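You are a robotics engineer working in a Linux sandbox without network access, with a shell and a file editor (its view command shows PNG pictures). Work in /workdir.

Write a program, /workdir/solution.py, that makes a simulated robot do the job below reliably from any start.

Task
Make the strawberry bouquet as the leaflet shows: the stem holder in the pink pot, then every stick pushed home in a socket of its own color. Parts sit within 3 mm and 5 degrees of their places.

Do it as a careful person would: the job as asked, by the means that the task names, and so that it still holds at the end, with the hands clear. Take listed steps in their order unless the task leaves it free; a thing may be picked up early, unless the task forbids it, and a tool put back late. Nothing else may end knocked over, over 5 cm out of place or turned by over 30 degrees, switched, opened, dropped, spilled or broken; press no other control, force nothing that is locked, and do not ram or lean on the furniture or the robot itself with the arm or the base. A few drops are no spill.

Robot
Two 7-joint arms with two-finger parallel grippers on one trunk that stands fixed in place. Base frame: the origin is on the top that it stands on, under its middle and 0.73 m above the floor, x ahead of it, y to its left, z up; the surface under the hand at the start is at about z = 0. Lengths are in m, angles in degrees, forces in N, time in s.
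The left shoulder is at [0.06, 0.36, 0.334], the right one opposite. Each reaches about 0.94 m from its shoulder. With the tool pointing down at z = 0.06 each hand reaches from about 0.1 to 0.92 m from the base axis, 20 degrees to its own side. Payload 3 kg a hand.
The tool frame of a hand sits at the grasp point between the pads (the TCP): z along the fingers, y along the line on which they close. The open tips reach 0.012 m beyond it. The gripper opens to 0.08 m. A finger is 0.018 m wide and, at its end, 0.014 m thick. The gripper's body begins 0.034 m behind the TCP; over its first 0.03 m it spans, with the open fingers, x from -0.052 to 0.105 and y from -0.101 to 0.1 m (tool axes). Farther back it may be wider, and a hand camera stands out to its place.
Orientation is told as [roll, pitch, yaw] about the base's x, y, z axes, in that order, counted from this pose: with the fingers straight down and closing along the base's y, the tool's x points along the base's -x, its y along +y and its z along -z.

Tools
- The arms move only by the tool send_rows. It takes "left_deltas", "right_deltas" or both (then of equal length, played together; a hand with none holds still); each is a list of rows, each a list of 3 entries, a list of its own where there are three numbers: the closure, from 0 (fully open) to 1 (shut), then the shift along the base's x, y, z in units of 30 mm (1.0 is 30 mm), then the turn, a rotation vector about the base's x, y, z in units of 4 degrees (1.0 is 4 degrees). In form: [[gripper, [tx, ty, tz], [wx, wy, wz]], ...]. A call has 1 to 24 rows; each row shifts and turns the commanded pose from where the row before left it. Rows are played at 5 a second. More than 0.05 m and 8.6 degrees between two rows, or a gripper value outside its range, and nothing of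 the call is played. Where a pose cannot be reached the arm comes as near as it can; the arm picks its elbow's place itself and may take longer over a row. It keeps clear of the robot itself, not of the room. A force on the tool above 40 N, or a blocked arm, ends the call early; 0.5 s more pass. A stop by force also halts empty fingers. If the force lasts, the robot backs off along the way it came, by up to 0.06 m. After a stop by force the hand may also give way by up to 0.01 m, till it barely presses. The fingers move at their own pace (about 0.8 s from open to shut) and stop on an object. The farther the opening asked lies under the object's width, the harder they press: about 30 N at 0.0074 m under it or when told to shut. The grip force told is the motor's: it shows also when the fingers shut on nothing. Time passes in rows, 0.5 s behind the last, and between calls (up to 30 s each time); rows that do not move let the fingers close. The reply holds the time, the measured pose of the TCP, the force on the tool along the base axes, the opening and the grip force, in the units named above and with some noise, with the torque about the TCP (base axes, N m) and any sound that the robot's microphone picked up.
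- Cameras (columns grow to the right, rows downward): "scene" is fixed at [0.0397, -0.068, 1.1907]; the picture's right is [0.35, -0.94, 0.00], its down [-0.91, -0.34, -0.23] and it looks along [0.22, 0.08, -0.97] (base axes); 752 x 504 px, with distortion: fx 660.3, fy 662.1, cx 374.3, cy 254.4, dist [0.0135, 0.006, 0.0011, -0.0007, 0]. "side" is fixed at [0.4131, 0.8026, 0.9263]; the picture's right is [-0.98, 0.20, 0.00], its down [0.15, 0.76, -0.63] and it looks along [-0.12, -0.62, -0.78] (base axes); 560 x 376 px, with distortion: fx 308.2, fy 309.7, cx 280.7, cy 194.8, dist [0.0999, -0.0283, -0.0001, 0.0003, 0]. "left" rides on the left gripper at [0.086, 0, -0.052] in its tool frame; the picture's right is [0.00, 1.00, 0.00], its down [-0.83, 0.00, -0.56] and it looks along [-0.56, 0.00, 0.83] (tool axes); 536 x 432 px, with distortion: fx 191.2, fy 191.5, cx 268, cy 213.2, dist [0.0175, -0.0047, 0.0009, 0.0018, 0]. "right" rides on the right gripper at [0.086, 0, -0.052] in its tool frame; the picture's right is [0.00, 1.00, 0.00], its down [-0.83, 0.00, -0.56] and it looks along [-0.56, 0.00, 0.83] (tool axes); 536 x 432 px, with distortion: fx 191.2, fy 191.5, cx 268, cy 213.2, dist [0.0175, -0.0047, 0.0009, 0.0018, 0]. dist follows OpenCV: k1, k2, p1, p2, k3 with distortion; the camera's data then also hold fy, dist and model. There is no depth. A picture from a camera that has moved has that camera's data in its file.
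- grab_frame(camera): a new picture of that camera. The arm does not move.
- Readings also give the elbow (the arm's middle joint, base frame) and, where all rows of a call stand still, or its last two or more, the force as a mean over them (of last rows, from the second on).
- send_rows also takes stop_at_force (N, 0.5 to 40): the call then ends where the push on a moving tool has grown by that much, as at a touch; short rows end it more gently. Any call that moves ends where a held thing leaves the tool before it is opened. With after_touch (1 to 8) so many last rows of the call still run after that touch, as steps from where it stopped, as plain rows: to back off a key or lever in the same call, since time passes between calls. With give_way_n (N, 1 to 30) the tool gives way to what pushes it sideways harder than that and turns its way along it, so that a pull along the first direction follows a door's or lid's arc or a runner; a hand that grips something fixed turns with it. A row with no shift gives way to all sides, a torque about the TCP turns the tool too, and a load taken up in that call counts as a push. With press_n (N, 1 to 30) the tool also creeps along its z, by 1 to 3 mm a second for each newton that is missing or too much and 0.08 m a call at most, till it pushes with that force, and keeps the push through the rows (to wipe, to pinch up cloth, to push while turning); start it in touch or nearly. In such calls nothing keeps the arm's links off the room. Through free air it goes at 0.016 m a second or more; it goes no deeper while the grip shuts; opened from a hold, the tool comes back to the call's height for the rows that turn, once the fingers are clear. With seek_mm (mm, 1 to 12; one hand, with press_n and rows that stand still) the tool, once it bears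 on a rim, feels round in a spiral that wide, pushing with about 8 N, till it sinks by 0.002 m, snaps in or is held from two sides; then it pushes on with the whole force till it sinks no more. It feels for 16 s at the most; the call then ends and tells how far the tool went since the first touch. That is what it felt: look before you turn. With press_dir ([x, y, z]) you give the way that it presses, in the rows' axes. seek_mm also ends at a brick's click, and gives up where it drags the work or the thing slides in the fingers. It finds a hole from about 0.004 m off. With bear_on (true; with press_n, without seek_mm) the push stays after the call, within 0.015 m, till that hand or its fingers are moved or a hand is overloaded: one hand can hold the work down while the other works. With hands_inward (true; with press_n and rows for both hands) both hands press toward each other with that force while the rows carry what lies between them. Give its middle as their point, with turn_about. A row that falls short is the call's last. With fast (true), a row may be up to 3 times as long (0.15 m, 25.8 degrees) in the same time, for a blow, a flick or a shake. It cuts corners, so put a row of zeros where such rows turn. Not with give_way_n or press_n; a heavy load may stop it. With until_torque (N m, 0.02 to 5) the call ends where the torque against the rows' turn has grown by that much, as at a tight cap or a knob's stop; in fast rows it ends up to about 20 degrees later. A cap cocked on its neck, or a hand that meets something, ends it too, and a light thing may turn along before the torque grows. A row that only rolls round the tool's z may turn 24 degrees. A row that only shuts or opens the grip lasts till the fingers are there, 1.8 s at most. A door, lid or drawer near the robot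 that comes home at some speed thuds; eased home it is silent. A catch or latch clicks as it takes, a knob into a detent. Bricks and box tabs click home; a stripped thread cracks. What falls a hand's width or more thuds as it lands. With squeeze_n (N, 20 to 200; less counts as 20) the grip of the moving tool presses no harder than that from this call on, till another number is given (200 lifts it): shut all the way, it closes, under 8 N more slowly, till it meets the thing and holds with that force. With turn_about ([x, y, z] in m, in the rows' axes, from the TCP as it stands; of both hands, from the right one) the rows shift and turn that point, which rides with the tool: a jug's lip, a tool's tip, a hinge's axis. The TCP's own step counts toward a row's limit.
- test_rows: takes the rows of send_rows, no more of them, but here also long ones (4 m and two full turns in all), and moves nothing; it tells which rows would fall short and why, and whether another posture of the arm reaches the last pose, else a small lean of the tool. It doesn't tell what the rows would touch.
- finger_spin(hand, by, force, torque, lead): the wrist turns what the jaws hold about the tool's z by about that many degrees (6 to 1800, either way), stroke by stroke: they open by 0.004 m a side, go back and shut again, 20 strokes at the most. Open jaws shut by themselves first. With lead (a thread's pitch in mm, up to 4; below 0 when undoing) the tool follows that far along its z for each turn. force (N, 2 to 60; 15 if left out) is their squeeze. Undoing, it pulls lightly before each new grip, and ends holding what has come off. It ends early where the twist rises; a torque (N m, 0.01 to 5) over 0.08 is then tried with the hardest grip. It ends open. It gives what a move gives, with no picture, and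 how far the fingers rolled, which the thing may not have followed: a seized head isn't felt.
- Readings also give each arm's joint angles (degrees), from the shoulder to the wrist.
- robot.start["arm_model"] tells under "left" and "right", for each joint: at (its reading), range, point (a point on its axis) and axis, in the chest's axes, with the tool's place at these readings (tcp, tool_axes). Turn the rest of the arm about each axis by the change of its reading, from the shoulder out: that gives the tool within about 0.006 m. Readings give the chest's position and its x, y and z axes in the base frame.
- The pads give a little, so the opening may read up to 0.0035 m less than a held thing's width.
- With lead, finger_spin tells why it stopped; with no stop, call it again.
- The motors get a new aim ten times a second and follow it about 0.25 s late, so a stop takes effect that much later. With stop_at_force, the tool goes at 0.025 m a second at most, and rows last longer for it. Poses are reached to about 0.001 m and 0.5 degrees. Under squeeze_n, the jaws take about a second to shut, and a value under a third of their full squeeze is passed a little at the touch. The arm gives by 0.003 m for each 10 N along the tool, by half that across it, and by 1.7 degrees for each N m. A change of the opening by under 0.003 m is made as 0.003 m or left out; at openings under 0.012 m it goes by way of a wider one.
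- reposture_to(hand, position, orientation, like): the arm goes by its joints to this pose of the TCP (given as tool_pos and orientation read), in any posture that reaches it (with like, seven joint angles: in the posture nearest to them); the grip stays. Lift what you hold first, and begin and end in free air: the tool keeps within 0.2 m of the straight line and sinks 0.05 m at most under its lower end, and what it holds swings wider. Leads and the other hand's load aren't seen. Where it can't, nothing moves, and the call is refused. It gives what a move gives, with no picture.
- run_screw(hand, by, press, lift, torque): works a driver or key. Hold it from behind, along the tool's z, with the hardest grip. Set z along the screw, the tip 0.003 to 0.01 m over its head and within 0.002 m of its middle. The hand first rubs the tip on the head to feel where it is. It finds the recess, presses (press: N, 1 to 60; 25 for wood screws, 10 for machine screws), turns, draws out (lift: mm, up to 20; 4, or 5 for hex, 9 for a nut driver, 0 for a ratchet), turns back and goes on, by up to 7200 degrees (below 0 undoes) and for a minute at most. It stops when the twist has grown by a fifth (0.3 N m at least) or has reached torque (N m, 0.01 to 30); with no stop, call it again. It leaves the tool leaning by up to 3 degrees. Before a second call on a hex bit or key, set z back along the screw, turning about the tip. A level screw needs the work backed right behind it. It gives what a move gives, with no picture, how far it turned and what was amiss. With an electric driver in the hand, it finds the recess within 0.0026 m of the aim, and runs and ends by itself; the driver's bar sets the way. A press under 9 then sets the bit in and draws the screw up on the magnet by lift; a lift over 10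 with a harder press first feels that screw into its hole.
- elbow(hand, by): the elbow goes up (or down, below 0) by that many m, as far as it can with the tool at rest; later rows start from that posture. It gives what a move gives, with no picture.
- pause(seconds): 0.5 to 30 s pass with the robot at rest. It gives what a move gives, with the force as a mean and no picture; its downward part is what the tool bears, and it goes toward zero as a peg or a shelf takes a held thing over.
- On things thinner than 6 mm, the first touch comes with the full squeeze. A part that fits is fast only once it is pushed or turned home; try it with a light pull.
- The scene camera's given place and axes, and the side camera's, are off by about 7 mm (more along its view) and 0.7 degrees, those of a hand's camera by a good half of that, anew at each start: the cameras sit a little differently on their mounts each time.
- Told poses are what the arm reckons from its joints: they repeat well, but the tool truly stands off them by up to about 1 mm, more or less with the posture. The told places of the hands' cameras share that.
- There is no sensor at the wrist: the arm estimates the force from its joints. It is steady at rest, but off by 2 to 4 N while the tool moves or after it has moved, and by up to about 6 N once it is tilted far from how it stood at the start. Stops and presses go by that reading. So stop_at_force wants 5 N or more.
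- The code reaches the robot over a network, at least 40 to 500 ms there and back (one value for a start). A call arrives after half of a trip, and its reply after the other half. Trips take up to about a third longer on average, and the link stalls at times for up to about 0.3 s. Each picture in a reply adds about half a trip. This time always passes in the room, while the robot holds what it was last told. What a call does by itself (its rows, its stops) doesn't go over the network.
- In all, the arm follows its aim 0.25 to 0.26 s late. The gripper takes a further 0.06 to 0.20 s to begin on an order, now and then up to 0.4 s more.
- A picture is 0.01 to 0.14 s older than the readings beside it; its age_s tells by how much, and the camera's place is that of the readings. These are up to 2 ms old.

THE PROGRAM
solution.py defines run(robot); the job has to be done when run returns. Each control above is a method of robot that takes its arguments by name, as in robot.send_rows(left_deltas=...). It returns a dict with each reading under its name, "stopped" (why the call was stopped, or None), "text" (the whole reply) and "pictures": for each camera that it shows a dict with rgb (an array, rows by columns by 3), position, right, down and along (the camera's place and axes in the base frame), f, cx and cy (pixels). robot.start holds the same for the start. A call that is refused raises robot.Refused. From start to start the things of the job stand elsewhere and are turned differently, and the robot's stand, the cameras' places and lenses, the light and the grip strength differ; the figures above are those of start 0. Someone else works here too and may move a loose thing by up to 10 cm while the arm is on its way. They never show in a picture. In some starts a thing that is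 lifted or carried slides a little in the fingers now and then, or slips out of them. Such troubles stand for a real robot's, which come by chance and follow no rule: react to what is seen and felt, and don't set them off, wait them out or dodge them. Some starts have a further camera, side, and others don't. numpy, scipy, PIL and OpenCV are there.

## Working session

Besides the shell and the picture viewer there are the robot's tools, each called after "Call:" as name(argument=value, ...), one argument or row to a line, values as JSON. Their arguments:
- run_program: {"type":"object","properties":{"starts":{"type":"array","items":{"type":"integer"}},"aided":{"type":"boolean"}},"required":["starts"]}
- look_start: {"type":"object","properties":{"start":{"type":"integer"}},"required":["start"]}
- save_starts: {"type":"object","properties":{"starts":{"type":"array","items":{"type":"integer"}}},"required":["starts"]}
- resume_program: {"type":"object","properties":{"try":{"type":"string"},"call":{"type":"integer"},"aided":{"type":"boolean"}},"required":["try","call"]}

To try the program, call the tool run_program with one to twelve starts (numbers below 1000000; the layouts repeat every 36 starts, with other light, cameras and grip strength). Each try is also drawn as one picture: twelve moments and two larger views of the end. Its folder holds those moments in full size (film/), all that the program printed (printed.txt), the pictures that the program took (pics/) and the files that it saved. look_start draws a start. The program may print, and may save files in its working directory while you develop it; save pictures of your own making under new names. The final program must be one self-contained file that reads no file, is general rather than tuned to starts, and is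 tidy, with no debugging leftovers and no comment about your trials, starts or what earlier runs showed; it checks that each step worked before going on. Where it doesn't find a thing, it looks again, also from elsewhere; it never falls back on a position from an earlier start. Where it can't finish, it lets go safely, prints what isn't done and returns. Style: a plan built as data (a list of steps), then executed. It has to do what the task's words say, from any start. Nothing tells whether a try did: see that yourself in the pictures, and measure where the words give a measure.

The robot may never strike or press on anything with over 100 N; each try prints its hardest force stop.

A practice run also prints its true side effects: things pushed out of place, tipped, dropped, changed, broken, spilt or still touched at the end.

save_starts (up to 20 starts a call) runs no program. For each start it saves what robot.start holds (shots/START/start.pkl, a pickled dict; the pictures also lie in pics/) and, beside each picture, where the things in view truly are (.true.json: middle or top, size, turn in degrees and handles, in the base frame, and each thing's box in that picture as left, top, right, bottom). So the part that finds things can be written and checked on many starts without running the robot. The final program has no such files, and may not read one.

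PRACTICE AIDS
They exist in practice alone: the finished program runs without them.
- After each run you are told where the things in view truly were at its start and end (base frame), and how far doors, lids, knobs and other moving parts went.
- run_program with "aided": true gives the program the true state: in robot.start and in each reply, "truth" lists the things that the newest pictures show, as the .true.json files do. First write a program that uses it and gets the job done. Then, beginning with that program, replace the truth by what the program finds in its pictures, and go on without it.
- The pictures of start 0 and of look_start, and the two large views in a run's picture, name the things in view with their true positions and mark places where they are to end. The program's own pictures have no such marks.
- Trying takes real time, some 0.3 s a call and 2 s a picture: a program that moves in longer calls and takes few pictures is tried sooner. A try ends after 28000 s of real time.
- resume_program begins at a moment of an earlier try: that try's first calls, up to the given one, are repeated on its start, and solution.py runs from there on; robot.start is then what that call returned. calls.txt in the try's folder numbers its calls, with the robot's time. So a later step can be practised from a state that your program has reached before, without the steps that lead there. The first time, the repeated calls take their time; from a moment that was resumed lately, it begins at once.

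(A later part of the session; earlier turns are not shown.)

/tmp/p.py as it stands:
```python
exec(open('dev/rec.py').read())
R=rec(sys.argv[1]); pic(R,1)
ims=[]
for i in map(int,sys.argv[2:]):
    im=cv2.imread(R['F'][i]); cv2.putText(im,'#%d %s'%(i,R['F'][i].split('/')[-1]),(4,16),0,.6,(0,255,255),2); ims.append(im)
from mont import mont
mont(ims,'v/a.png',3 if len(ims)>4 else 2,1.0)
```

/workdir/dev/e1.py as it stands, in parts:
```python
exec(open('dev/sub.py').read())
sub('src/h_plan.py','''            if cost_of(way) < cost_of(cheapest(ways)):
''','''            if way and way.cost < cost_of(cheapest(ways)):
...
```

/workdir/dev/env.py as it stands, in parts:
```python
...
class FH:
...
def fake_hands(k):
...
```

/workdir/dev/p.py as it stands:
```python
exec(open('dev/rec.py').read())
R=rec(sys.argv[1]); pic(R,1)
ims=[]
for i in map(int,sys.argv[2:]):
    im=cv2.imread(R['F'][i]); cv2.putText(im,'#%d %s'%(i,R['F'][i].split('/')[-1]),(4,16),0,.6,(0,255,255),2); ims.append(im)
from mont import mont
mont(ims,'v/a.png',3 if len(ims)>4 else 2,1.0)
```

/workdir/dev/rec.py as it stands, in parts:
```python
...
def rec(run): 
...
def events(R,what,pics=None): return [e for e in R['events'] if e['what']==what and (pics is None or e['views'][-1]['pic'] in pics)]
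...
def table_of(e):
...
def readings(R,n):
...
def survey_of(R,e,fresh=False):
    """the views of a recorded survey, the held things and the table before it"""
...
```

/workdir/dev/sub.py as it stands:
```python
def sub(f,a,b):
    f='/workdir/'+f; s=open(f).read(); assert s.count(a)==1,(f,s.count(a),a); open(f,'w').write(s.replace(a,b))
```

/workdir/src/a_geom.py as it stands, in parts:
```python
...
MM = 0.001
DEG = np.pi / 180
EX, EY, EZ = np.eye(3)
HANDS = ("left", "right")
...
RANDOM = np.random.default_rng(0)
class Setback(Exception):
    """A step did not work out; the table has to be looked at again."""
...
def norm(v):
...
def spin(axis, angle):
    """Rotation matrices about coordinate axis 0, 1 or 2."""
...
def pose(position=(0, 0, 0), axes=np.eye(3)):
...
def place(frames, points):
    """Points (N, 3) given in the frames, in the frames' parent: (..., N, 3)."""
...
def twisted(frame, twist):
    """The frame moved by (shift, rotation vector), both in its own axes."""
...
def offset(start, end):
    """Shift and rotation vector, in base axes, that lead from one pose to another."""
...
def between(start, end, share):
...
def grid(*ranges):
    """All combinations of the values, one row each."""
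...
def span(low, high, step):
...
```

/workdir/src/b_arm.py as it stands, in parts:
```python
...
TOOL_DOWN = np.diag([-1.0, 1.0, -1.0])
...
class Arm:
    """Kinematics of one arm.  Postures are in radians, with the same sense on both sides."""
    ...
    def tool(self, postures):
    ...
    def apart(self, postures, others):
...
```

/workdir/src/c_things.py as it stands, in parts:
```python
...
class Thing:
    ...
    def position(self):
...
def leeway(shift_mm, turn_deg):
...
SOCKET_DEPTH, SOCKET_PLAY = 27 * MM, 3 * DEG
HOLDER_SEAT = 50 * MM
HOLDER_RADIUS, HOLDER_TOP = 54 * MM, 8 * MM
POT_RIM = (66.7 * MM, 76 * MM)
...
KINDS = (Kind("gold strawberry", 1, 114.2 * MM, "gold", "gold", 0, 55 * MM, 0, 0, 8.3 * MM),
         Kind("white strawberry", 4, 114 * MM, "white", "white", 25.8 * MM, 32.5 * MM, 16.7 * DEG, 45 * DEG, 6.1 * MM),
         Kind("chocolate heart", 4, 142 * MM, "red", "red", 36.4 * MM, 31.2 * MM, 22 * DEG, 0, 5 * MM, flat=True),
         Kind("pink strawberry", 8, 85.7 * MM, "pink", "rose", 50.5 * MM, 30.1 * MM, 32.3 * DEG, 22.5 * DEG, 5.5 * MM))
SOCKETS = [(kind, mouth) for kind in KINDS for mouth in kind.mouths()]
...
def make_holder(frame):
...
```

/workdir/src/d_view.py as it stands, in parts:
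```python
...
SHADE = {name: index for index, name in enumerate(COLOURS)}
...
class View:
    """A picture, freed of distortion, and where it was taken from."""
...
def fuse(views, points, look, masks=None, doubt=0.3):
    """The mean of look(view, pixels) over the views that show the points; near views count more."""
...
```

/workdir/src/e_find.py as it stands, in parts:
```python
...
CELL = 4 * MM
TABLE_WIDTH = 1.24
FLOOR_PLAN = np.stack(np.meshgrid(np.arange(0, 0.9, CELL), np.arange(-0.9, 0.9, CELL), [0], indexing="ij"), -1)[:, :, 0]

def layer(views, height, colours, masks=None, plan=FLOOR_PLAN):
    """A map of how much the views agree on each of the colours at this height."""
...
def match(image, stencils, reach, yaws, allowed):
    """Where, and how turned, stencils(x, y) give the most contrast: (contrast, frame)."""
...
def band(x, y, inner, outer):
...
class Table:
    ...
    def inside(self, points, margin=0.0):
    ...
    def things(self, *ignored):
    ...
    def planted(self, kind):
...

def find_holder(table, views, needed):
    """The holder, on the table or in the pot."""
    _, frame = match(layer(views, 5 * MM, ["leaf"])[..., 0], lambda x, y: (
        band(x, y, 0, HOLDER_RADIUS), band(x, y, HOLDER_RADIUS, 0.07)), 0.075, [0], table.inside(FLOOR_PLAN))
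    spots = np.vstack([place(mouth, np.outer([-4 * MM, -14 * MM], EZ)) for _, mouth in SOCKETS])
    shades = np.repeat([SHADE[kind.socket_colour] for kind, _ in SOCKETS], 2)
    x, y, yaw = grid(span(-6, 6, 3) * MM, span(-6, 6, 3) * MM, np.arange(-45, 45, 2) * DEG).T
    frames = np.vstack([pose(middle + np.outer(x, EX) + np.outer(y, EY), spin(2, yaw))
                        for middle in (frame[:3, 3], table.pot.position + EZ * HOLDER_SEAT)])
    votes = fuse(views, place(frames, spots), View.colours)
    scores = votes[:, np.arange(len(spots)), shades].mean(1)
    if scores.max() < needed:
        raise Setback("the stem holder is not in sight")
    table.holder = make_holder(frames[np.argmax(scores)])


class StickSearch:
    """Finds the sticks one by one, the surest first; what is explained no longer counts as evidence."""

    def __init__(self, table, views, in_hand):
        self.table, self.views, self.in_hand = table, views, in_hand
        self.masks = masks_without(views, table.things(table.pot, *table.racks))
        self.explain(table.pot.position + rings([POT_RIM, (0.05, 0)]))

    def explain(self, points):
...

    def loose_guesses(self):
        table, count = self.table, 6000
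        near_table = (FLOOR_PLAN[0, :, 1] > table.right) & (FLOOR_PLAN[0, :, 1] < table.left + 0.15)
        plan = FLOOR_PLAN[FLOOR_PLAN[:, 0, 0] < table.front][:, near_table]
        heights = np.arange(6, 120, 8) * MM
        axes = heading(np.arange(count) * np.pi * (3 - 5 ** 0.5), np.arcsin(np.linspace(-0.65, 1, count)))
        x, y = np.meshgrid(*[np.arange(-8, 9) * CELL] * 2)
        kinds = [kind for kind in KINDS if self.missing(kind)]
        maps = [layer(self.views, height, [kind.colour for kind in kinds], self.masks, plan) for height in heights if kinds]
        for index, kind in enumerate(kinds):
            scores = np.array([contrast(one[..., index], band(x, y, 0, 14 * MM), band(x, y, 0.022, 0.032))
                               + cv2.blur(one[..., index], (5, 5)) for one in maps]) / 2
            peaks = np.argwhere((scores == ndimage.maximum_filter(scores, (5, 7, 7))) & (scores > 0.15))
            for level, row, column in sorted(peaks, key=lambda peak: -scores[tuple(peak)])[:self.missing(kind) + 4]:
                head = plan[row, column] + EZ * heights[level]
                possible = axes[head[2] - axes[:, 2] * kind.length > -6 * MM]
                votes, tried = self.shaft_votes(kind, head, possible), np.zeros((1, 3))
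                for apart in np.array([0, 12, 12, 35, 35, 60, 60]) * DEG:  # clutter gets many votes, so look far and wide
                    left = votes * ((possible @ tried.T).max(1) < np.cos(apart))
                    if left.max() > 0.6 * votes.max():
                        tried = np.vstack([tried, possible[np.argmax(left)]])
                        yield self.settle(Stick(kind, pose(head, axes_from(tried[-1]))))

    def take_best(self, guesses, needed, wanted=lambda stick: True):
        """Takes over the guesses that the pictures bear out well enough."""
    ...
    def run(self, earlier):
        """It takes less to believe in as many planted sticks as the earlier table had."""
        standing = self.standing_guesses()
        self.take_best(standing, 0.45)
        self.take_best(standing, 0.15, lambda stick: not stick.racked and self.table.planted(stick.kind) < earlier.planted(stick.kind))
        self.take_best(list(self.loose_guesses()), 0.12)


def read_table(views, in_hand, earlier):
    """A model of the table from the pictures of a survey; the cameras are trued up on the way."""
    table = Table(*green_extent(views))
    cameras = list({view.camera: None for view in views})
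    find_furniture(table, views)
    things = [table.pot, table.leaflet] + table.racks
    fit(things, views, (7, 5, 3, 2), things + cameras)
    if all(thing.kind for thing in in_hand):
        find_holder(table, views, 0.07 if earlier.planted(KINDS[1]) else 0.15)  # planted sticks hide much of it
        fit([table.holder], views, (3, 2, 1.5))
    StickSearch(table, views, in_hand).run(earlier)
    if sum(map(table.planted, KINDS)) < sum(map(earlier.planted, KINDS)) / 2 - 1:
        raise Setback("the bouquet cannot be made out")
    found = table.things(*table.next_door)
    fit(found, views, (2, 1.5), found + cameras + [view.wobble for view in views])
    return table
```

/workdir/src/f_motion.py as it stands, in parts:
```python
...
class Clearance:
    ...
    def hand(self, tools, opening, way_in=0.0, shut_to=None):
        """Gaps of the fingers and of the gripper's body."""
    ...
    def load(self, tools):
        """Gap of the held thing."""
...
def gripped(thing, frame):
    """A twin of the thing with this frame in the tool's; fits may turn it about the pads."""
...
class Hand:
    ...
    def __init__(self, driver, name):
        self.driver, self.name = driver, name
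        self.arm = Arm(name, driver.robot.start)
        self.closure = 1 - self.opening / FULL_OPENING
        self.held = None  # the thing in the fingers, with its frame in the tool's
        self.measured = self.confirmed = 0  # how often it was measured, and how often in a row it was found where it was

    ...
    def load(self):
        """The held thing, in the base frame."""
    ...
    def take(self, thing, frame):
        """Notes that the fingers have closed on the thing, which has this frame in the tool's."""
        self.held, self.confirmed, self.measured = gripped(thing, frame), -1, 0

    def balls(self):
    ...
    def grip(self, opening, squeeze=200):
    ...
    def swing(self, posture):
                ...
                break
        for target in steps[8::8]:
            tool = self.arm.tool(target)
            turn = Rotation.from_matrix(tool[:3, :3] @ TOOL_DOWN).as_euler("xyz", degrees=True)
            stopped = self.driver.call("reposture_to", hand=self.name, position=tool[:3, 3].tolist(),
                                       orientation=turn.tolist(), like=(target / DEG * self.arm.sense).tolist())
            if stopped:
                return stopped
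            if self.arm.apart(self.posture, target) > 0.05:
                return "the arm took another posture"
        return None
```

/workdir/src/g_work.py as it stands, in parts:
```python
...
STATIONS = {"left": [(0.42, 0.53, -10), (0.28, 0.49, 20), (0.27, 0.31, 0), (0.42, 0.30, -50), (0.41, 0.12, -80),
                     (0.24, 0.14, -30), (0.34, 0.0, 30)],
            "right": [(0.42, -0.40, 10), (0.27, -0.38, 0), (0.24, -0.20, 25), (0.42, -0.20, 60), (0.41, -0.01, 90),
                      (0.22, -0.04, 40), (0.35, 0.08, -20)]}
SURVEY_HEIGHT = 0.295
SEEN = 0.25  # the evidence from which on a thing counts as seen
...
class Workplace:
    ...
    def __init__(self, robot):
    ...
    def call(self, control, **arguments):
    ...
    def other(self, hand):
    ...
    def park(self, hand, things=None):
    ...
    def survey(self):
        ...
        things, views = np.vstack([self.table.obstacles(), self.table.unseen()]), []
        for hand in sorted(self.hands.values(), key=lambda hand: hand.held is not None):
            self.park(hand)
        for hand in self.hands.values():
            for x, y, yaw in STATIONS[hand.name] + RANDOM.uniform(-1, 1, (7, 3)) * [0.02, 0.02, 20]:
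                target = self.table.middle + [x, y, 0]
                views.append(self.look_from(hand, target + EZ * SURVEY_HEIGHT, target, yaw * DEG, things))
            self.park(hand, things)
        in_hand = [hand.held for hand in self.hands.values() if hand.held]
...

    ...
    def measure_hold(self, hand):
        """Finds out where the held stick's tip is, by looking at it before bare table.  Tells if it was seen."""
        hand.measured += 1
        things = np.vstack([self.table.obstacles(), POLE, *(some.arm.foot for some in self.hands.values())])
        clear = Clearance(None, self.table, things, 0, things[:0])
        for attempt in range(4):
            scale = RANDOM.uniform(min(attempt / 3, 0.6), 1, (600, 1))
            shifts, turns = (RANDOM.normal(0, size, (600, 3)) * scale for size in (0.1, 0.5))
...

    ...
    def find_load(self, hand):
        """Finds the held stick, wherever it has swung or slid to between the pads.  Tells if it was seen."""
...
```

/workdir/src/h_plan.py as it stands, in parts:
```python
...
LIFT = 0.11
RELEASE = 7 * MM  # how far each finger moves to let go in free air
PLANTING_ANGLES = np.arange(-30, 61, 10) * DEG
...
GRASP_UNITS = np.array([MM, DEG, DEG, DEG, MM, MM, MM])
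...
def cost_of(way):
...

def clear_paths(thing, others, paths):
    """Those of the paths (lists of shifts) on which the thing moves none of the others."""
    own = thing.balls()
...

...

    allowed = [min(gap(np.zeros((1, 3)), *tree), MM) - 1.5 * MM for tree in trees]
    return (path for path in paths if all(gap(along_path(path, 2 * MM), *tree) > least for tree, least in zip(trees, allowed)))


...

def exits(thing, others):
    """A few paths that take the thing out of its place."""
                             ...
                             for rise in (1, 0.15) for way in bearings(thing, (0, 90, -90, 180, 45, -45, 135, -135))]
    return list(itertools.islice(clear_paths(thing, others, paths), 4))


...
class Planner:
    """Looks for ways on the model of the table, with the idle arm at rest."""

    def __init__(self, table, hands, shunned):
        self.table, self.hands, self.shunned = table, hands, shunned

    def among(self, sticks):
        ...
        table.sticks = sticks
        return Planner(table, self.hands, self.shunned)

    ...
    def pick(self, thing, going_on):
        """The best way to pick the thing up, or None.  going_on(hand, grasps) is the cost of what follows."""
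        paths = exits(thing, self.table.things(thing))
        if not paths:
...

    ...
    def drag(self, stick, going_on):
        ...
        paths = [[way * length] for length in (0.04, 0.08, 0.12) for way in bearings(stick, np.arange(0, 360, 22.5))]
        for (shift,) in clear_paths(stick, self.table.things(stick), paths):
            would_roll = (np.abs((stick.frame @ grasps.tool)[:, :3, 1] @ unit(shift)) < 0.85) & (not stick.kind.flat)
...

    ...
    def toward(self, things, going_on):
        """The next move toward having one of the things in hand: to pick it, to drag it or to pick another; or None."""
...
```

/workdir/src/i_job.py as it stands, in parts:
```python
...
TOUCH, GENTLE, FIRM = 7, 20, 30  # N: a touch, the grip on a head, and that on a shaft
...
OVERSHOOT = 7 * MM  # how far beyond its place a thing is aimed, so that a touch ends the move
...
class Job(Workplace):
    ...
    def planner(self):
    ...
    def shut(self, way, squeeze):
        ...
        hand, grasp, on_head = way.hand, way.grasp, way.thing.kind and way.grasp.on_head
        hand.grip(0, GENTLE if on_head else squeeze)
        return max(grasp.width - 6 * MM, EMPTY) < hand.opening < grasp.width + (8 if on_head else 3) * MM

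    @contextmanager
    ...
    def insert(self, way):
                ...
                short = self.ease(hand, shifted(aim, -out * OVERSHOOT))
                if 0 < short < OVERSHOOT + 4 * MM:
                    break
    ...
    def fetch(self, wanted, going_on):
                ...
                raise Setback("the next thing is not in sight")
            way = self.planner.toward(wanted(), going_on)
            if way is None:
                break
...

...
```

Call:
run_program(
  starts=[199],
  aided=true,
)

```text
start 199: the program ran to its end; ended at 65 s after 32 calls; force stops 0; side effects: none; picture: runs/037_start199/film.png
truly, at the start (base frame, m): pink pot middle [0.233, -0.001, 0.038], turned -172.0 degrees; stem holder middle [0.398, 0.152, 0.028], turned -89.0 degrees; gold strawberry skewer middle [0.279, -0.24, 0.077], turned 121.0 degrees; white strawberry skewer middle [0.172, -0.153, 0.022], turned 159.0 degrees; white strawberry skewer middle [0.22, -0.241, 0.077], turned 18.0 degrees; white strawberry skewer middle [0.222, -0.301, 0.077], turned -60.0 degrees; white strawberry skewer middle [0.453, 0.019, 0.021], turned 9.0 degrees; pink strawberry skewer middle [0.23, 0.381, 0.063], turned -118.0 degrees; pink strawberry skewer middle [0.227, 0.321, 0.063], turned -96.0 degrees; pink strawberry skewer middle [0.22, 0.251, 0.052], turned 124.0 degrees; pink strawberry skewer middle [0.196, 0.139, 0.023], turned -117.0 degrees; pink strawberry skewer middle [0.29, 0.378, 0.063], turned 127.0 degrees; pink strawberry skewer middle [0.286, 0.317, 0.063], turned -133.0 degrees; pink strawberry skewer middle [0.282, 0.259, 0.063], turned -88.0 degrees; pink strawberry skewer middle [0.545, 0.284, 0.02], turned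 107.0 degrees; chocolate heart pick middle [0.281, -0.298, 0.084], turned 92.0 degrees
truly, at the end (base frame, m): pink pot middle [0.233, -0.001, 0.038], turned -172.0 degrees; stem holder middle [0.398, 0.152, 0.028], turned -89.0 degrees; gold strawberry skewer middle [0.279, -0.24, 0.077], turned 121.0 degrees; white strawberry skewer middle [0.172, -0.153, 0.022], turned 159.0 degrees; white strawberry skewer middle [0.22, -0.241, 0.077], turned 18.0 degrees; white strawberry skewer middle [0.222, -0.301, 0.077], turned -60.0 degrees; white strawberry skewer middle [0.453, 0.019, 0.021], turned 9.0 degrees; pink strawberry skewer middle [0.23, 0.381, 0.063], turned -118.0 degrees; pink strawberry skewer middle [0.227, 0.321, 0.063], turned -96.0 degrees; pink strawberry skewer middle [0.22, 0.251, 0.052], turned 124.0 degrees; pink strawberry skewer middle [0.196, 0.139, 0.023], turned -117.0 degrees; pink strawberry skewer middle [0.29, 0.378, 0.063], turned 127.0 degrees; pink strawberry skewer middle [0.286, 0.317, 0.063], turned -133.0 degrees; pink strawberry skewer middle [0.282, 0.259, 0.063], turned -88.0 degrees; pink strawberry skewer middle [0.545, 0.284, 0.02], turned 107.0 degrees; chocolate heart pick middle [0.281, -0.298, 0.084], turned 92.0 degrees
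ok0/3.2s ok1/1.5s ok1/1.5s ok1/1.6s ok1/1.5s | ok2/2.6s
ok1/1.8s ok1/1.5s ok1/1.5s ok2/1.5s ok1/1.6s | ok1/2.2s
ok1/3.0s ok1/1.5s ok0/1.6s ok1/1.5s ok2/1.5s | ok1/2.4s
ok0/3.3s ok1/1.8s ok1/1.8s ok1/1.9s ok3/1.8s | ok2/2.9s
ok1/2.7s ok0/1.9s ok1/1.8s ok1/1.8s ok4/1.9s | ok0/3.2s
```

```bash
cd /workdir && cat > /tmp/a.py <<'E'
exec(open('dev/rec.py').read())
ok=[];bad=[]
for d in sorted(sum([glob.glob('runs/%s*'%p) for p in ('031','034','035','036')],[])):
    if not os.path.exists(d+'/rec.pkl'): continue
    R=pickle.load(open(d+'/rec.pkl','rb')); A={h:Arm(h,R['start']) for h in HANDS}; last=R['start']
    for c,kw,rep in R['calls']:
        if c=='reposture_to':
            h=kw['hand']; s=A[h].sense; ok.append([np.array(last[h+'_joint angles'])*s,np.array(kw['like'])*s,np.full(7,last[h+'_grip_force'])])
        if c!='grab_frame': last=rep
    for e in events(R,'stop'):
        if e['call']!='reposture_to' or 'no way' not in e['text']: continue
        rep=readings(R,e['calls']); h=e['args']['hand']; s=A[h].sense
        bad.append([np.array(rep[h+'_joint angles'])*s,np.array(e['args']['like'])*s,np.full(7,rep[h+'_grip_force'])])
ok=np.array(ok); bad=np.array(bad); print('refused: loaded',(bad[:,2,0]>5).sum(),'empty',(bad[:,2,0]<5).sum())
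pickle.dump((ok,bad),open('/tmp/ref.pkl','wb'))
E
python3 /tmp/a.py; cat > /tmp/b.py <<'E'
exec(open('dev/rec.py').read())
ok,bad=pickle.load(open('/tmp/ref.pkl','rb')); ok=ok[ok[:,2,0]>5]; bad=bad[bad[:,2,0]>5]
a=fake_hands(0)['right'].arm
def feats(P):
    Q=np.linspace(P[:,0],P[:,1],11,axis=1)*DEG; T=a.tool(Q); g=T[...,2,:3]
    def ang(u,v): return np.degrees(np.arccos(np.clip((u*v).sum(-1),-1,1)))
    a0=ang(g,g[:,:1]); a1=ang(g,g[:,-1:]); z=T[...,:3,2]; b0=ang(z,z[:,:1]); b1=ang(z,z[:,-1:]); tilt=np.degrees(np.arccos(-T[...,2,2]))
    dev=np.array([[np.degrees(norm(offset(between(t[0],t[-1],i/10),t[i])[1])) for i in (3,5,7)] for t in T]).max(1)
    return np.array([a0.max(1)-a0[:,-1],(a0+a1).max(1)-a0[:,-1],(b0+b1).max(1)-b0[:,-1],tilt.max(1)-tilt[:,[0,-1]].max(1),tilt[:,[0,-1]].min(1)-tilt.min(1),dev,a0[:,-1],np.abs(P[:,0]-P[:,1]).max(1),np.abs(P[:,0]-P[:,1])[:,4]]).T
fo,fb=feats(ok),feats(bad)
for k,n in enumerate('over detour zdetour tiltup tiltdown slerp total dq dq5'.split()):
    e=np.percentile(fo[:,k],[0,50,75,90,95,98,99,99.7,100]); e[0]-=1; e[-1]+=999
    print(n,' '.join('<%.0f:%d/%d'%(x,b,o) for x,b,o in zip(e[1:],np.histogram(fb[:,k],e)[0],np.histogram(fo[:,k],e)[0])))
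E
python3 /tmp/b.py
```

```text
refused: loaded 147 empty 7
over <0:0/0 <0:0/0 <0:142/4166 <1:1/231 <3:0/139 <5:3/46 <8:1/33 <1023:0/14
detour <0:13/2314 <2:28/1157 <5:33/695 <8:27/231 <12:19/139 <15:4/46 <22:9/33 <1048:14/14
zdetour <0:8/2314 <1:13/1157 <2:36/695 <3:20/231 <6:31/139 <8:15/46 <12:21/33 <1015:3/14
tiltup <0:0/0 <0:0/0 <0:68/4166 <1:6/231 <1:18/139 <2:7/46 <4:20/33 <1009:28/14
tiltdown <0:0/0 <0:139/3471 <3:4/695 <6:1/231 <11:1/139 <16:1/46 <22:1/33 <1043:0/14
slerp <2:10/2314 <4:34/1157 <7:51/695 <9:21/231 <11:14/139 <14:5/46 <19:5/33 <1178:7/14
total <16:13/2314 <35:16/1157 <53:15/695 <64:24/231 <78:19/139 <86:11/46 <102:17/33 <1120:32/14
dq <38:8/2314 <62:45/1157 <78:51/695 <85:21/231 <93:9/139 <96:8/46 <98:0/33 <1099:5/14
dq5 <12:3/2314 <27:9/1157 <48:43/695 <60:24/231 <73:27/139 <80:21/46 <92:13/33 <1099:7/14
```

```bash
cd /workdir && cat > /tmp/e.py <<'E'
exec(open('dev/sub.py').read())
sub('src/f_motion.py','''        for target in steps[8::8]:
            tool = self.arm.tool(target)
            turn = Rotation.from_matrix(tool[:3, :3] @ TOOL_DOWN).as_euler("xyz", degrees=True)
            stopped = self.driver.call("reposture_to", hand=self.name, position=tool[:3, 3].tolist(),
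                                       orientation=turn.tolist(), like=(target / DEG * self.arm.sense).tolist())
            if stopped:
                return stopped
            if self.arm.apart(self.posture, target) > 0.05:
                return "the arm took another posture"
        return None
''','''        return next(filter(None, map(self.reposture, steps[8::8])), None)

    def reposture(self, target, halvings=3):
        """One move by the joints, made in halves if the robot refuses to swing its load that far at once."""
        tool = self.arm.tool(target)
        turn = Rotation.from_matrix(tool[:3, :3] @ TOOL_DOWN).as_euler("xyz", degrees=True)
        stopped = self.driver.call("reposture_to", hand=self.name, position=tool[:3, 3].tolist(),
                                   orientation=turn.tolist(), like=(target / DEG * self.arm.sense).tolist())
        if stopped and stopped.startswith("refused") and self.held and halvings:
            return self.reposture((self.posture + target) / 2, halvings - 1) or self.reposture(target, halvings - 1)
        return stopped or ("the arm took another posture" if self.arm.apart(self.posture, target) > 0.05 else None)
''')
E
python3 /tmp/e.py; cat > dev/t_hold.py <<'E'
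exec(open('dev/rec.py').read())
spots = np.vstack([place(mouth, np.outer([-4 * MM, -14 * MM], EZ)) for _, mouth in SOCKETS])
shades = np.repeat([SHADE[kind.socket_colour] for kind, _ in SOCKETS], 2)
def score(V,f): return fuse(V, place(f, spots), View.colours)[np.arange(len(spots)), shades].mean()
for run in sys.argv[1:]:
    R=rec(run); out=[]
    for e in events(R,'survey')[:11]:
        if e['holder'] is None or any(s[3] is not None for s in e['sticks']): continue
        V,_=survey_of(R,e)
        for v in V: v.camera.frame=e['cams'][R['P'][v.pic][0]][0]
        out.append('%.2f%s'%(score(V,e['holder']),'s' if e['holder'][2,3]>.03 else ''))
        if len(out)>2 and '199' not in run: break
    print(run,*out,flush=True)
E
python3 dev/t_hold.py 036_start199 036_start202 036_start187 036_start191 036_start193 036_start194 036_start195 036_start200 036_start209 034_start145 034_start146 034_start147 034_start149 034_start150
```

```text
036_start199 0.77 0.21s 0.21s 0.22s 0.21s 0.20s 0.21s 0.21s 0.21s 0.19s 0.73
036_start202 0.77 0.76s 0.75s
036_start187 0.76
036_start191 0.74 0.78
036_start193 0.74
036_start194 0.77 0.77
036_start195 0.76 0.74
036_start200 0.77
036_start209 0.78 0.74s 0.74s
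034_start145 0.77
034_start146 0.75 0.73
034_start147 0.74
034_start149 0.75 0.75
034_start150 0.76
```

```bash
cd /workdir && grep -n -A6 "^def twisted\|^def offset\|^def pose\|^def between" src/a_geom.py | head -50; cat > /tmp/e.py <<'E'
exec(open('dev/sub.py').read())
s=open('src/e_find.py').read(); a=s.index('def find_holder'); b=s.index('class StickSearch')
s=s[:a]+'''def find_holder(table, views, bare):
    """The holder: on the table, in the pot or, while it is bare, wherever else it has come to rest."""
    spots = np.vstack([place(mouth, np.outer([-4 * MM, -14 * MM], EZ)) for _, mouth in SOCKETS])
    shades = np.repeat([SHADE[kind.socket_colour] for kind, _ in SOCKETS], 2)
    nearby = grid(span(-6, 6, 3) * MM, span(-6, 6, 3) * MM, [0], np.arange(-45, 45, 2) * DEG)

    def votes(frames):
        return fuse(views, place(frames, spots), View.colours)[..., np.arange(len(spots)), shades].mean(-1)

    def best_near(middle):
        frames = pose(middle + nearby[:, :3], spin(2, nearby[:, 3]))
        return frames[np.argmax(votes(frames))]

    def plate_at(height):
        _, frame = match(layer(views, height + 5 * MM, ["leaf"])[..., 0], lambda x, y: (
            band(x, y, 0, HOLDER_RADIUS), band(x, y, HOLDER_RADIUS, 0.07)), 0.075, [0], table.inside(FLOOR_PLAN))
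        return best_near(frame[:3, 3] + EZ * height)

    def tilted(frame):
        for spread in (1, 1, 1, 0.7, 0.5, 0.3, 0.2):
            frames = np.array([frame] + [twisted(frame, twist) for twist in RANDOM.normal(0, spread, (800, 6)) * leeway(8, 8)])
            frame = frames[np.argmax(votes(frames))]
        return frame

    table.holder = make_holder(max(plate_at(0), best_near(table.pot.position + EZ * HOLDER_SEAT), key=votes))
    if bare and votes(table.holder.frame) < 0.55:
        table.holder = make_holder(max((tilted(plate_at(height)) for height in span(0.015, POT_RIM[1], 0.021)), key=votes))
        table.holder.leeway = leeway(4, 4)
    if votes(table.holder.frame) < (0.35 if bare else 0.07):  # planted sticks hide much of it
        raise Setback("the stem holder is not in sight")


'''+s[b:]
open('src/e_find.py','w').write(s)
sub('src/e_find.py','''        find_holder(table, views, 0.07 if earlier.planted(KINDS[1]) else 0.15)  # planted sticks hide much of it
''','''        find_holder(table, views, bare=not any(map(earlier.planted, KINDS)))
''')
E
python3 /tmp/e.py; cat > dev/t_hold2.py <<'E'
exec(open('dev/rec.py').read())
spots = np.vstack([place(mouth, np.outer([-4 * MM, -14 * MM], EZ)) for _, mouth in SOCKETS])
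shades = np.repeat([SHADE[kind.socket_colour] for kind, _ in SOCKETS], 2)
def score(V,f): return fuse(V, place(f, spots), View.colours)[np.arange(len(spots)), shades].mean()
R=rec(sys.argv[1]); S=events(R,'survey'); hands={h:FH(h,R['start']) for h in HANDS}
for i in map(int,sys.argv[2:]):
    V,H=survey_of(R,S[i]); t=time.time(); T=read_table(V,H,table_of(S[max(i-1,0)])); w=Planner(T,hands,[]).pick(T.holder,anyhow)
    print(i,'%.0fs'%(time.time()-t),T.holder.position,T.holder.axis,'%.2f'%score(V,T.holder.frame),T.pot.position,T.seated,len(T.sticks),cost_of(w),flush=True)
E
python3 dev/t_hold2.py 036_start199 0 1 2 3 4 8 9
```

```text
81:def pose(position=(0, 0, 0), axes=np.eye(3)):
82-    position, axes = np.asarray(position, float), np.asarray(axes, float)
83-    out = np.zeros(np.broadcast_shapes(position.shape[:-1], axes.shape[:-2]) + (4, 4))
84-    out[..., :3, :3], out[..., :3, 3], out[..., 3, 3] = axes, position, 1
85-    return out
86-
87-
--
108:def twisted(frame, twist):
109-    """The frame moved by (shift, rotation vector), both in its own axes."""
110-    return frame @ pose(twist[:3], Rotation.from_rotvec(twist[3:]).as_matrix())
111-
112-
113:def offset(start, end):
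114-    """Shift and rotation vector, in base axes, that lead from one pose to another."""
115-    return end[:3, 3] - start[:3, 3], Rotation.from_matrix(end[:3, :3] @ start[:3, :3].T).as_rotvec()
116-
117-
118:def between(start, end, share):
119-    shift, turn = offset(start, end)
120-    return pose(start[:3, 3] + shift * share, Rotation.from_rotvec(turn * share).as_matrix() @ start[:3, :3])
121-
122-
123-def grid(*ranges):
124-    """All combinations of the values, one row each."""
0 9s [0.398 0.152 0.   ] [ 0. -0.  1.] 0.77 [ 0.234 -0.002 -0.   ] False 17 0.10646159732540515
1 11s [0.28  0.023 0.077] [-0.002 -0.     1.   ] 0.70 [ 0.234 -0.002 -0.   ] False 17 0.10894866780688199
2 10s [0.28  0.023 0.077] [-0.006 -0.002  1.   ] 0.70 [ 0.234 -0.002 -0.   ] False 17 0.10749839709317781
3 10s [0.28  0.023 0.077] [ 0.001 -0.001  1.   ] 0.70 [ 0.234 -0.002 -0.   ] False 17 0.11111654840254064
4 10s [0.28  0.023 0.077] [-0.003  0.001  1.   ] 0.69 [ 0.234 -0.002 -0.   ] False 17 0.1082275565017651
8 10s [0.28  0.023 0.077] [-0.001 -0.     1.   ] 0.69 [ 0.234 -0.002 -0.   ] False 17 0.10915414357550363
9 10s [0.279 0.023 0.077] [-0.004 -0.     1.   ] 0.71 [ 0.234 -0.002 -0.   ] False 17 0.10717163274781656
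```

```bash
cd /workdir && cat > /tmp/e.py <<'E'
exec(open('dev/sub.py').read())
f='src/h_plan.py'
sub(f,'''def clear_paths(thing, others, paths):
    """Those of the paths (lists of shifts) on which the thing moves none of the others."""''','''def clear_paths(thing, others, paths, nudge):
    """Those of the paths (lists of shifts) on which the thing moves none of the others by more than the nudge."""''')
sub(f,'MM) - 1.5 * MM for tree in trees]','MM) - nudge for tree in trees]')
sub(f,'def exits(thing, others):','def exits(thing, others, nudge):')
sub(f,'clear_paths(thing, others, paths), 4))','clear_paths(thing, others, paths, nudge), 4))')
sub(f,'''    def __init__(self, table, hands, shunned):
        self.table, self.hands, self.shunned = table, hands, shunned
''','''    def __init__(self, table, hands, shunned, nudge=NUDGES[0]):
        self.table, self.hands, self.shunned, self.nudge = table, hands, shunned, nudge
''')
sub(f,'return Planner(table, self.hands, self.shunned)','return Planner(table, self.hands, self.shunned, self.nudge)')
sub(f,'exits(thing, self.table.things(thing))','exits(thing, self.table.things(thing), self.nudge)')
sub(f,'clear_paths(stick, self.table.things(stick), paths)','clear_paths(stick, self.table.things(stick), paths, self.nudge)')
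sub(f,'''RELEASE = 7''','''NUDGES = (1.5 * MM, 4 * MM, 8 * MM)  # how far a thing may push its neighbours on its way out; the least that will do
RELEASE = 7''')
f='src/i_job.py'
sub(f,'''            way = self.planner.toward(wanted(), going_on)
''','''            planners = (Planner(self.table, self.hands, self.shunned, nudge) for nudge in NUDGES)
            way = next(filter(None, (planner.toward(wanted(), going_on) for planner in planners)), None)
''')
sub(f,'if 0 < short < OVERSHOOT + 4 * MM:','if 0 < short < OVERSHOOT + SOCKET_DEPTH / 2:')
sub(f,'''        hand.grip(0, GENTLE if on_head else squeeze)
''','''        hand.grip(0, GENTLE if on_head else squeeze)
        hand.measured = 0
''')
sub('src/f_motion.py','''        self.held, self.confirmed, self.measured = gripped(thing, frame), -1, 0
''','''        self.held, self.confirmed, self.width = gripped(thing, frame), -1, self.opening
''')
sub('src/f_motion.py','''        self.measured = self.confirmed''','''        self.width = 0  # the opening at the time; it narrows as a berry slides out
        self.measured = self.confirmed''')
sub('src/g_work.py','''        hand.measured += 1
''','''        hand.measured += 1
        if hand.measured == 3 or hand.opening < hand.width - 0.8 * MM:
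            self.find_load(hand)  # the hand's own camera hardly shows how far out in the fingers the head sits
            self.park(self.other(hand))
''')
E
python3 /tmp/e.py; cat > dev/t_192.py <<'E'
exec(open('dev/rec.py').read())
R=rec('036_start192'); S=events(R,'survey')
hands={h:FH(h,R['start']) for h in HANDS}
for i in range(0,21,2):
    T=table_of(S[i]); t=time.time()
    for n in NUDGES:
        w=Planner(T,hands,[],n).toward([T.holder],anyhow)
        if w: break
    print(i,n,'%.0fs'%(time.time()-t),w and (w.thing.position,round(w.cost,1),w.drags,(w.grasp.settings/GRASP_UNITS).round(),np.array(w.exit).round(3).tolist()))
E
time python3 dev/t_192.py
```

```text
0 0.004 4s (array([0.381, 0.167, 0.023]), np.float64(1.6), False, array([ 55., 110.,  90.,   0.,   2.,   0.,   9.]), [[0.0, 0.0, 0.11]])
2 0.004 3s (array([0.44 , 0.161, 0.   ]), np.float64(0.8), False, array([0., 0., 0., 0., 0., 0., 0.]), [[0.015, 0.013, 0.003], [0.015, 0.013, 0.11]])
4 0.004 5s (array([0.383, 0.166, 0.021]), np.float64(2.7), False, array([ 77., 105., 122.,   1.,   6.,   0.,   8.]), [[0.0, 0.0, 0.11]])
6 0.004 5s (array([0.383, 0.166, 0.021]), np.float64(2.7), False, array([ 79., 111., 122.,   1.,   6.,   0.,   8.]), [[0.0, 0.0, 0.11]])
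8 0.004 3s (array([0.44 , 0.161, 0.   ]), np.float64(0.9), False, array([0., 0., 0., 0., 0., 0., 0.]), [[0.015, 0.013, 0.003], [0.015, 0.013, 0.11]])
10 0.004 3s (array([0.44 , 0.161, 0.   ]), np.float64(0.2), False, array([0., 0., 0., 0., 0., 0., 0.]), [[0.015, 0.013, 0.02], [0.015, 0.013, 0.11]])
12 0.004 3s (array([0.44 , 0.161, 0.   ]), np.float64(0.7), False, array([0., 0., 0., 0., 0., 0., 0.]), [[0.015, 0.013, 0.02], [0.015, 0.013, 0.11]])
14 0.004 4s (array([0.38 , 0.168, 0.022]), np.float64(1.6), False, array([ 55., 110.,  90.,   0.,   2.,   0.,   9.]), [[0.0, 0.0, 0.11]])
16 0.004 5s (array([0.381, 0.168, 0.023]), np.float64(1.6), False, array([ 55., 110.,  90.,   0.,   2.,   0.,   9.]), [[0.0, 0.0, 0.11]])
18 0.004 4s (array([0.381, 0.168, 0.023]), np.float64(1.6), False, array([ 55., 110.,  90.,   0.,   2.,   0.,   9.]), [[0.0, 0.0, 0.11]])
20 0.0015 3s (array([0.383, 0.17 , 0.02 ]), np.float64(5.2), False, array([  0., -84., -21.,  26.,   5.,   1.,   8.]), [[0.0, 0.0, 0.11]])
real	0m43.234s
user	0m43.232s
sys	0m0.172s
```

```bash
cd /workdir && python3 dev/p.py 036_start192 376 377 390 391 
```

```text
(no output)
```

View /workdir/v/a.png

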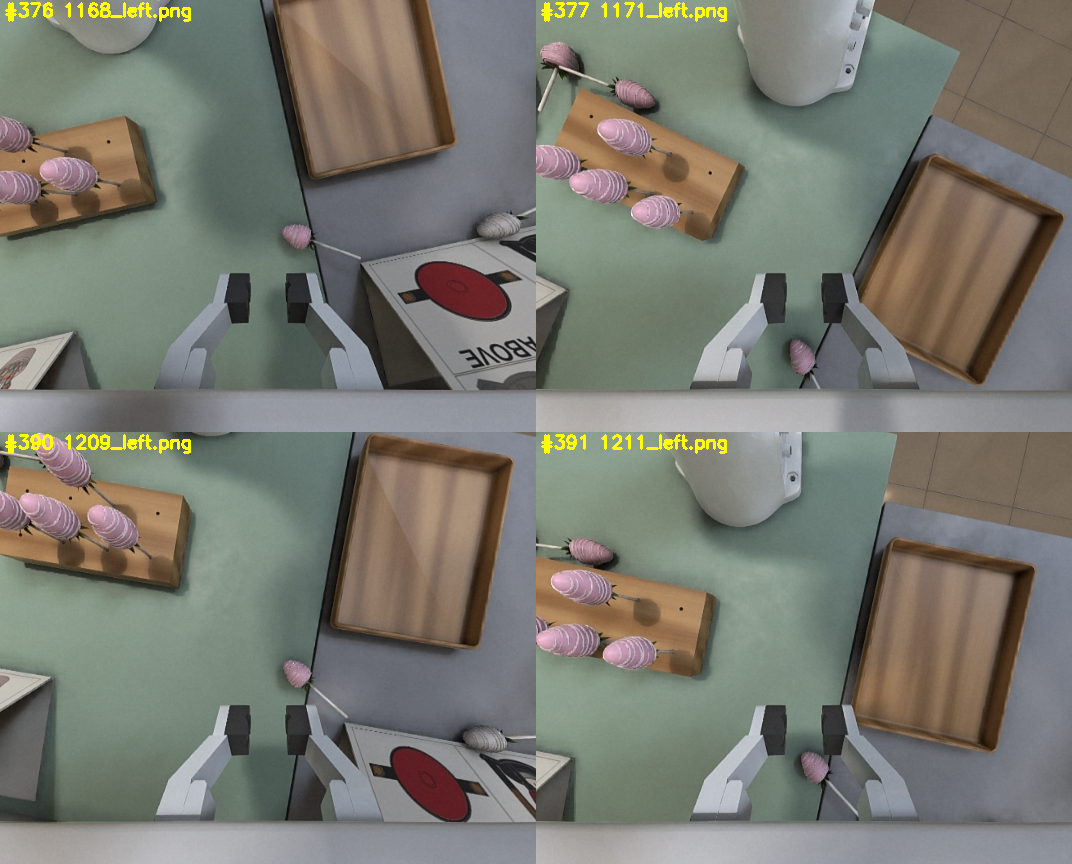

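```bash
cd /workdir && cat > /tmp/e.py <<'E'
exec(open('dev/sub.py').read())
f='src/e_find.py'
sub(f,'''    def loose_guesses(self):
        table, count = self.table, 6000
        near_table = (FLOOR_PLAN[0, :, 1] > table.right) & (FLOOR_PLAN[0, :, 1] < table.left + 0.15)
        plan = FLOOR_PLAN[FLOOR_PLAN[:, 0, 0] < table.front][:, near_table]
''','''    def loose_guesses(self, right, left):
        table, count = self.table, 6000
        plan = FLOOR_PLAN[FLOOR_PLAN[:, 0, 0] < table.front][:, (FLOOR_PLAN[0, :, 1] > right) & (FLOOR_PLAN[0, :, 1] < left)]
''')
sub(f,'''        self.take_best(list(self.loose_guesses()), 0.12)
''','''        self.take_best(list(self.loose_guesses(self.table.right, self.table.left + 0.15)), 0.12)
        self.take_best(list(self.loose_guesses(self.table.left + 0.1, np.inf)), 0.2)
''')
sub(f,'np.arange(-0.9, 0.9, CELL)','np.arange(-0.9, 1, CELL)')
f='src/g_work.py'
sub(f,'''SURVEY_HEIGHT''','''OUTPOSTS = {"left": [(0.42, 0.74, -20), (0.2, 0.68, 10), (0.58, 0.42, -60)],  # further ones, while a stick is missing
            "right": [(0.56, -0.44, 60), (0.17, -0.52, -20), (0.14, -0.15, 0)]}
SURVEY_HEIGHT''',1) if 0 else None
s=open(f).read()
s=s.replace('''SURVEY_HEIGHT = 0.295''','''OUTPOSTS = {"left": [(0.42, 0.74, -20), (0.2, 0.68, 10), (0.58, 0.42, -60)],  # further ones, while a stick is missing
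            "right": [(0.56, -0.44, 60), (0.17, -0.52, -20), (0.14, -0.15, 0)]}
SURVEY_HEIGHT = 0.295''')
open(f,'w').write(s)
sub(f,'''        for hand in sorted(self.hands.values(), key=lambda hand: hand.held is not None):
            self.park(hand)
        for hand in self.hands.values():
            for x, y, yaw in STATIONS[hand.name] + RANDOM.uniform(-1, 1, (7, 3)) * [0.02, 0.02, 20]:
''','''        for hand in sorted(self.hands.values(), key=lambda hand: hand.held is not None):
            self.park(hand)
        missing = 0 < len(self.table.sticks) < len(SOCKETS) - any(hand.held for hand in self.hands.values())
        for hand in self.hands.values():
            stations = np.array(OUTPOSTS[hand.name] * missing + STATIONS[hand.name])
            for x, y, yaw in stations + RANDOM.uniform(-1, 1, stations.shape) * [0.02, 0.02, 20]:
''')
E
python3 /tmp/e.py; cat > /tmp/a.py <<'E'
exec(open('dev/rec.py').read())
R=rec(sys.argv[1]); S=events(R,'survey')
for i in map(int,sys.argv[2:]):
    V,H=survey_of(R,S[i]); t=time.time(); T=read_table(V,H,table_of(S[max(i-1,0)]))
    print(i,'%.0fs'%(time.time()-t),len(T.sticks),' '.join('%s%s%.2f'%(s.kind.colour[0],s.position.round(2)[:2],s.score) for s in T.sticks if not s.standing and s.kind.colour in('gold','white')),flush=True)
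E
cp /tmp/a.py dev/t_resurvey.py; python3 dev/t_resurvey.py 036_start202 5 6 7 8 9 10 & python3 dev/t_resurvey.py 036_start192 22 23 24 > /tmp/o2; wait; cat /tmp/o2
```

```text
5 11s 16 w[ 0.45 -0.46]0.56 w[0.39 0.45]0.52 g[ 0.15 -0.43]0.48 w[0.44 0.4 ]0.45 w[ 0.36 -0.18]0.31
6 11s 16 w[0.39 0.45]0.53 w[ 0.45 -0.46]0.51 w[0.44 0.4 ]0.48 g[ 0.13 -0.41]0.45 w[ 0.36 -0.18]0.28
7 11s 16 w[0.39 0.45]0.57 w[ 0.45 -0.46]0.53 w[0.44 0.4 ]0.50 g[ 0.13 -0.41]0.47 w[ 0.36 -0.18]0.27
8 12s 16 w[0.39 0.45]0.54 w[ 0.45 -0.46]0.49 w[0.44 0.4 ]0.49 g[ 0.13 -0.41]0.42 w[ 0.36 -0.18]0.34
9 14s 16 w[0.39 0.45]0.55 w[0.44 0.4 ]0.49 w[ 0.45 -0.46]0.46 g[ 0.13 -0.41]0.43 w[ 0.36 -0.18]0.31
10 13s 17 w[ 0.45 -0.46]0.52 w[0.39 0.45]0.48 g[ 0.13 -0.41]0.45 w[0.44 0.4 ]0.45 w[ 0.36 -0.18]0.33
22 10s 16 w[ 0.3  -0.24]0.68 w[ 0.24 -0.13]0.48 w[0.51 0.01]0.30
23 9s 16 
24 9s 16 
```

```bash
cd /workdir; wc -l src/*; cat build.sh; ls dev; ls runs | tail -30
```

```text
   160 src/a_geom.py
   174 src/b_arm.py
   186 src/c_things.py
   336 src/d_view.py
   288 src/e_find.py
   240 src/f_motion.py
   250 src/g_work.py
   557 src/h_plan.py
   435 src/i_job.py
  2626 total
cd /workdir; cat src/*.py $@ > solution.py; python3 -m py_compile solution.py && wc -l solution.py
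aim.py
all_find.sh
calls.py
cl.py
col.py
col2.py
drift.py
e1.py
env.py
ex4.py
ex5.py
fake.py
fake0.py
h_drag.py
heads.py
hold.py
holdpic.py
holds.py
hook.py
maps.py
mount.py
only_pot.py
p.py
par.sh
rec.py
refus.py
refused.py
replay.py
rolls.py
savetab.py
sb.py
shapecal.py
show.py
sub.py
survey0.py
survey1.py
t1.py
t_192.py
t_angle.py
t_arm.py
t_dir.py
t_ev.py
t_final.py
t_find.py
t_first.py
t_hold.py
t_hold2.py
t_marg.py
t_meet.py
t_mem.py
t_open.py
t_pick.py
t_plant.py
t_plant2.py
t_post.py
t_post2.py
t_pot.py
t_ref.py
t_ref2.py
t_resurvey.py
t_retab.py
t_self.py
t_seq.py
t_slips.py
t_sock.py
t_sock2.py
t_sock3.py
t_surv.py
t_turn.py
t_walls.py
t_why.py
why.py
033_start23
034_start145
034_start146
034_start147
034_start148
034_start149
034_start150
034_start152
034_start153
034_start154
034_start167
034_start169
034_start172
035_start148
035_start149
035_start150
035_start153
035_start154
035_start172
036_start187
036_start191
036_start192
036_start193
036_start194
036_start195
036_start199
036_start200
036_start202
036_start209
037_start199
```

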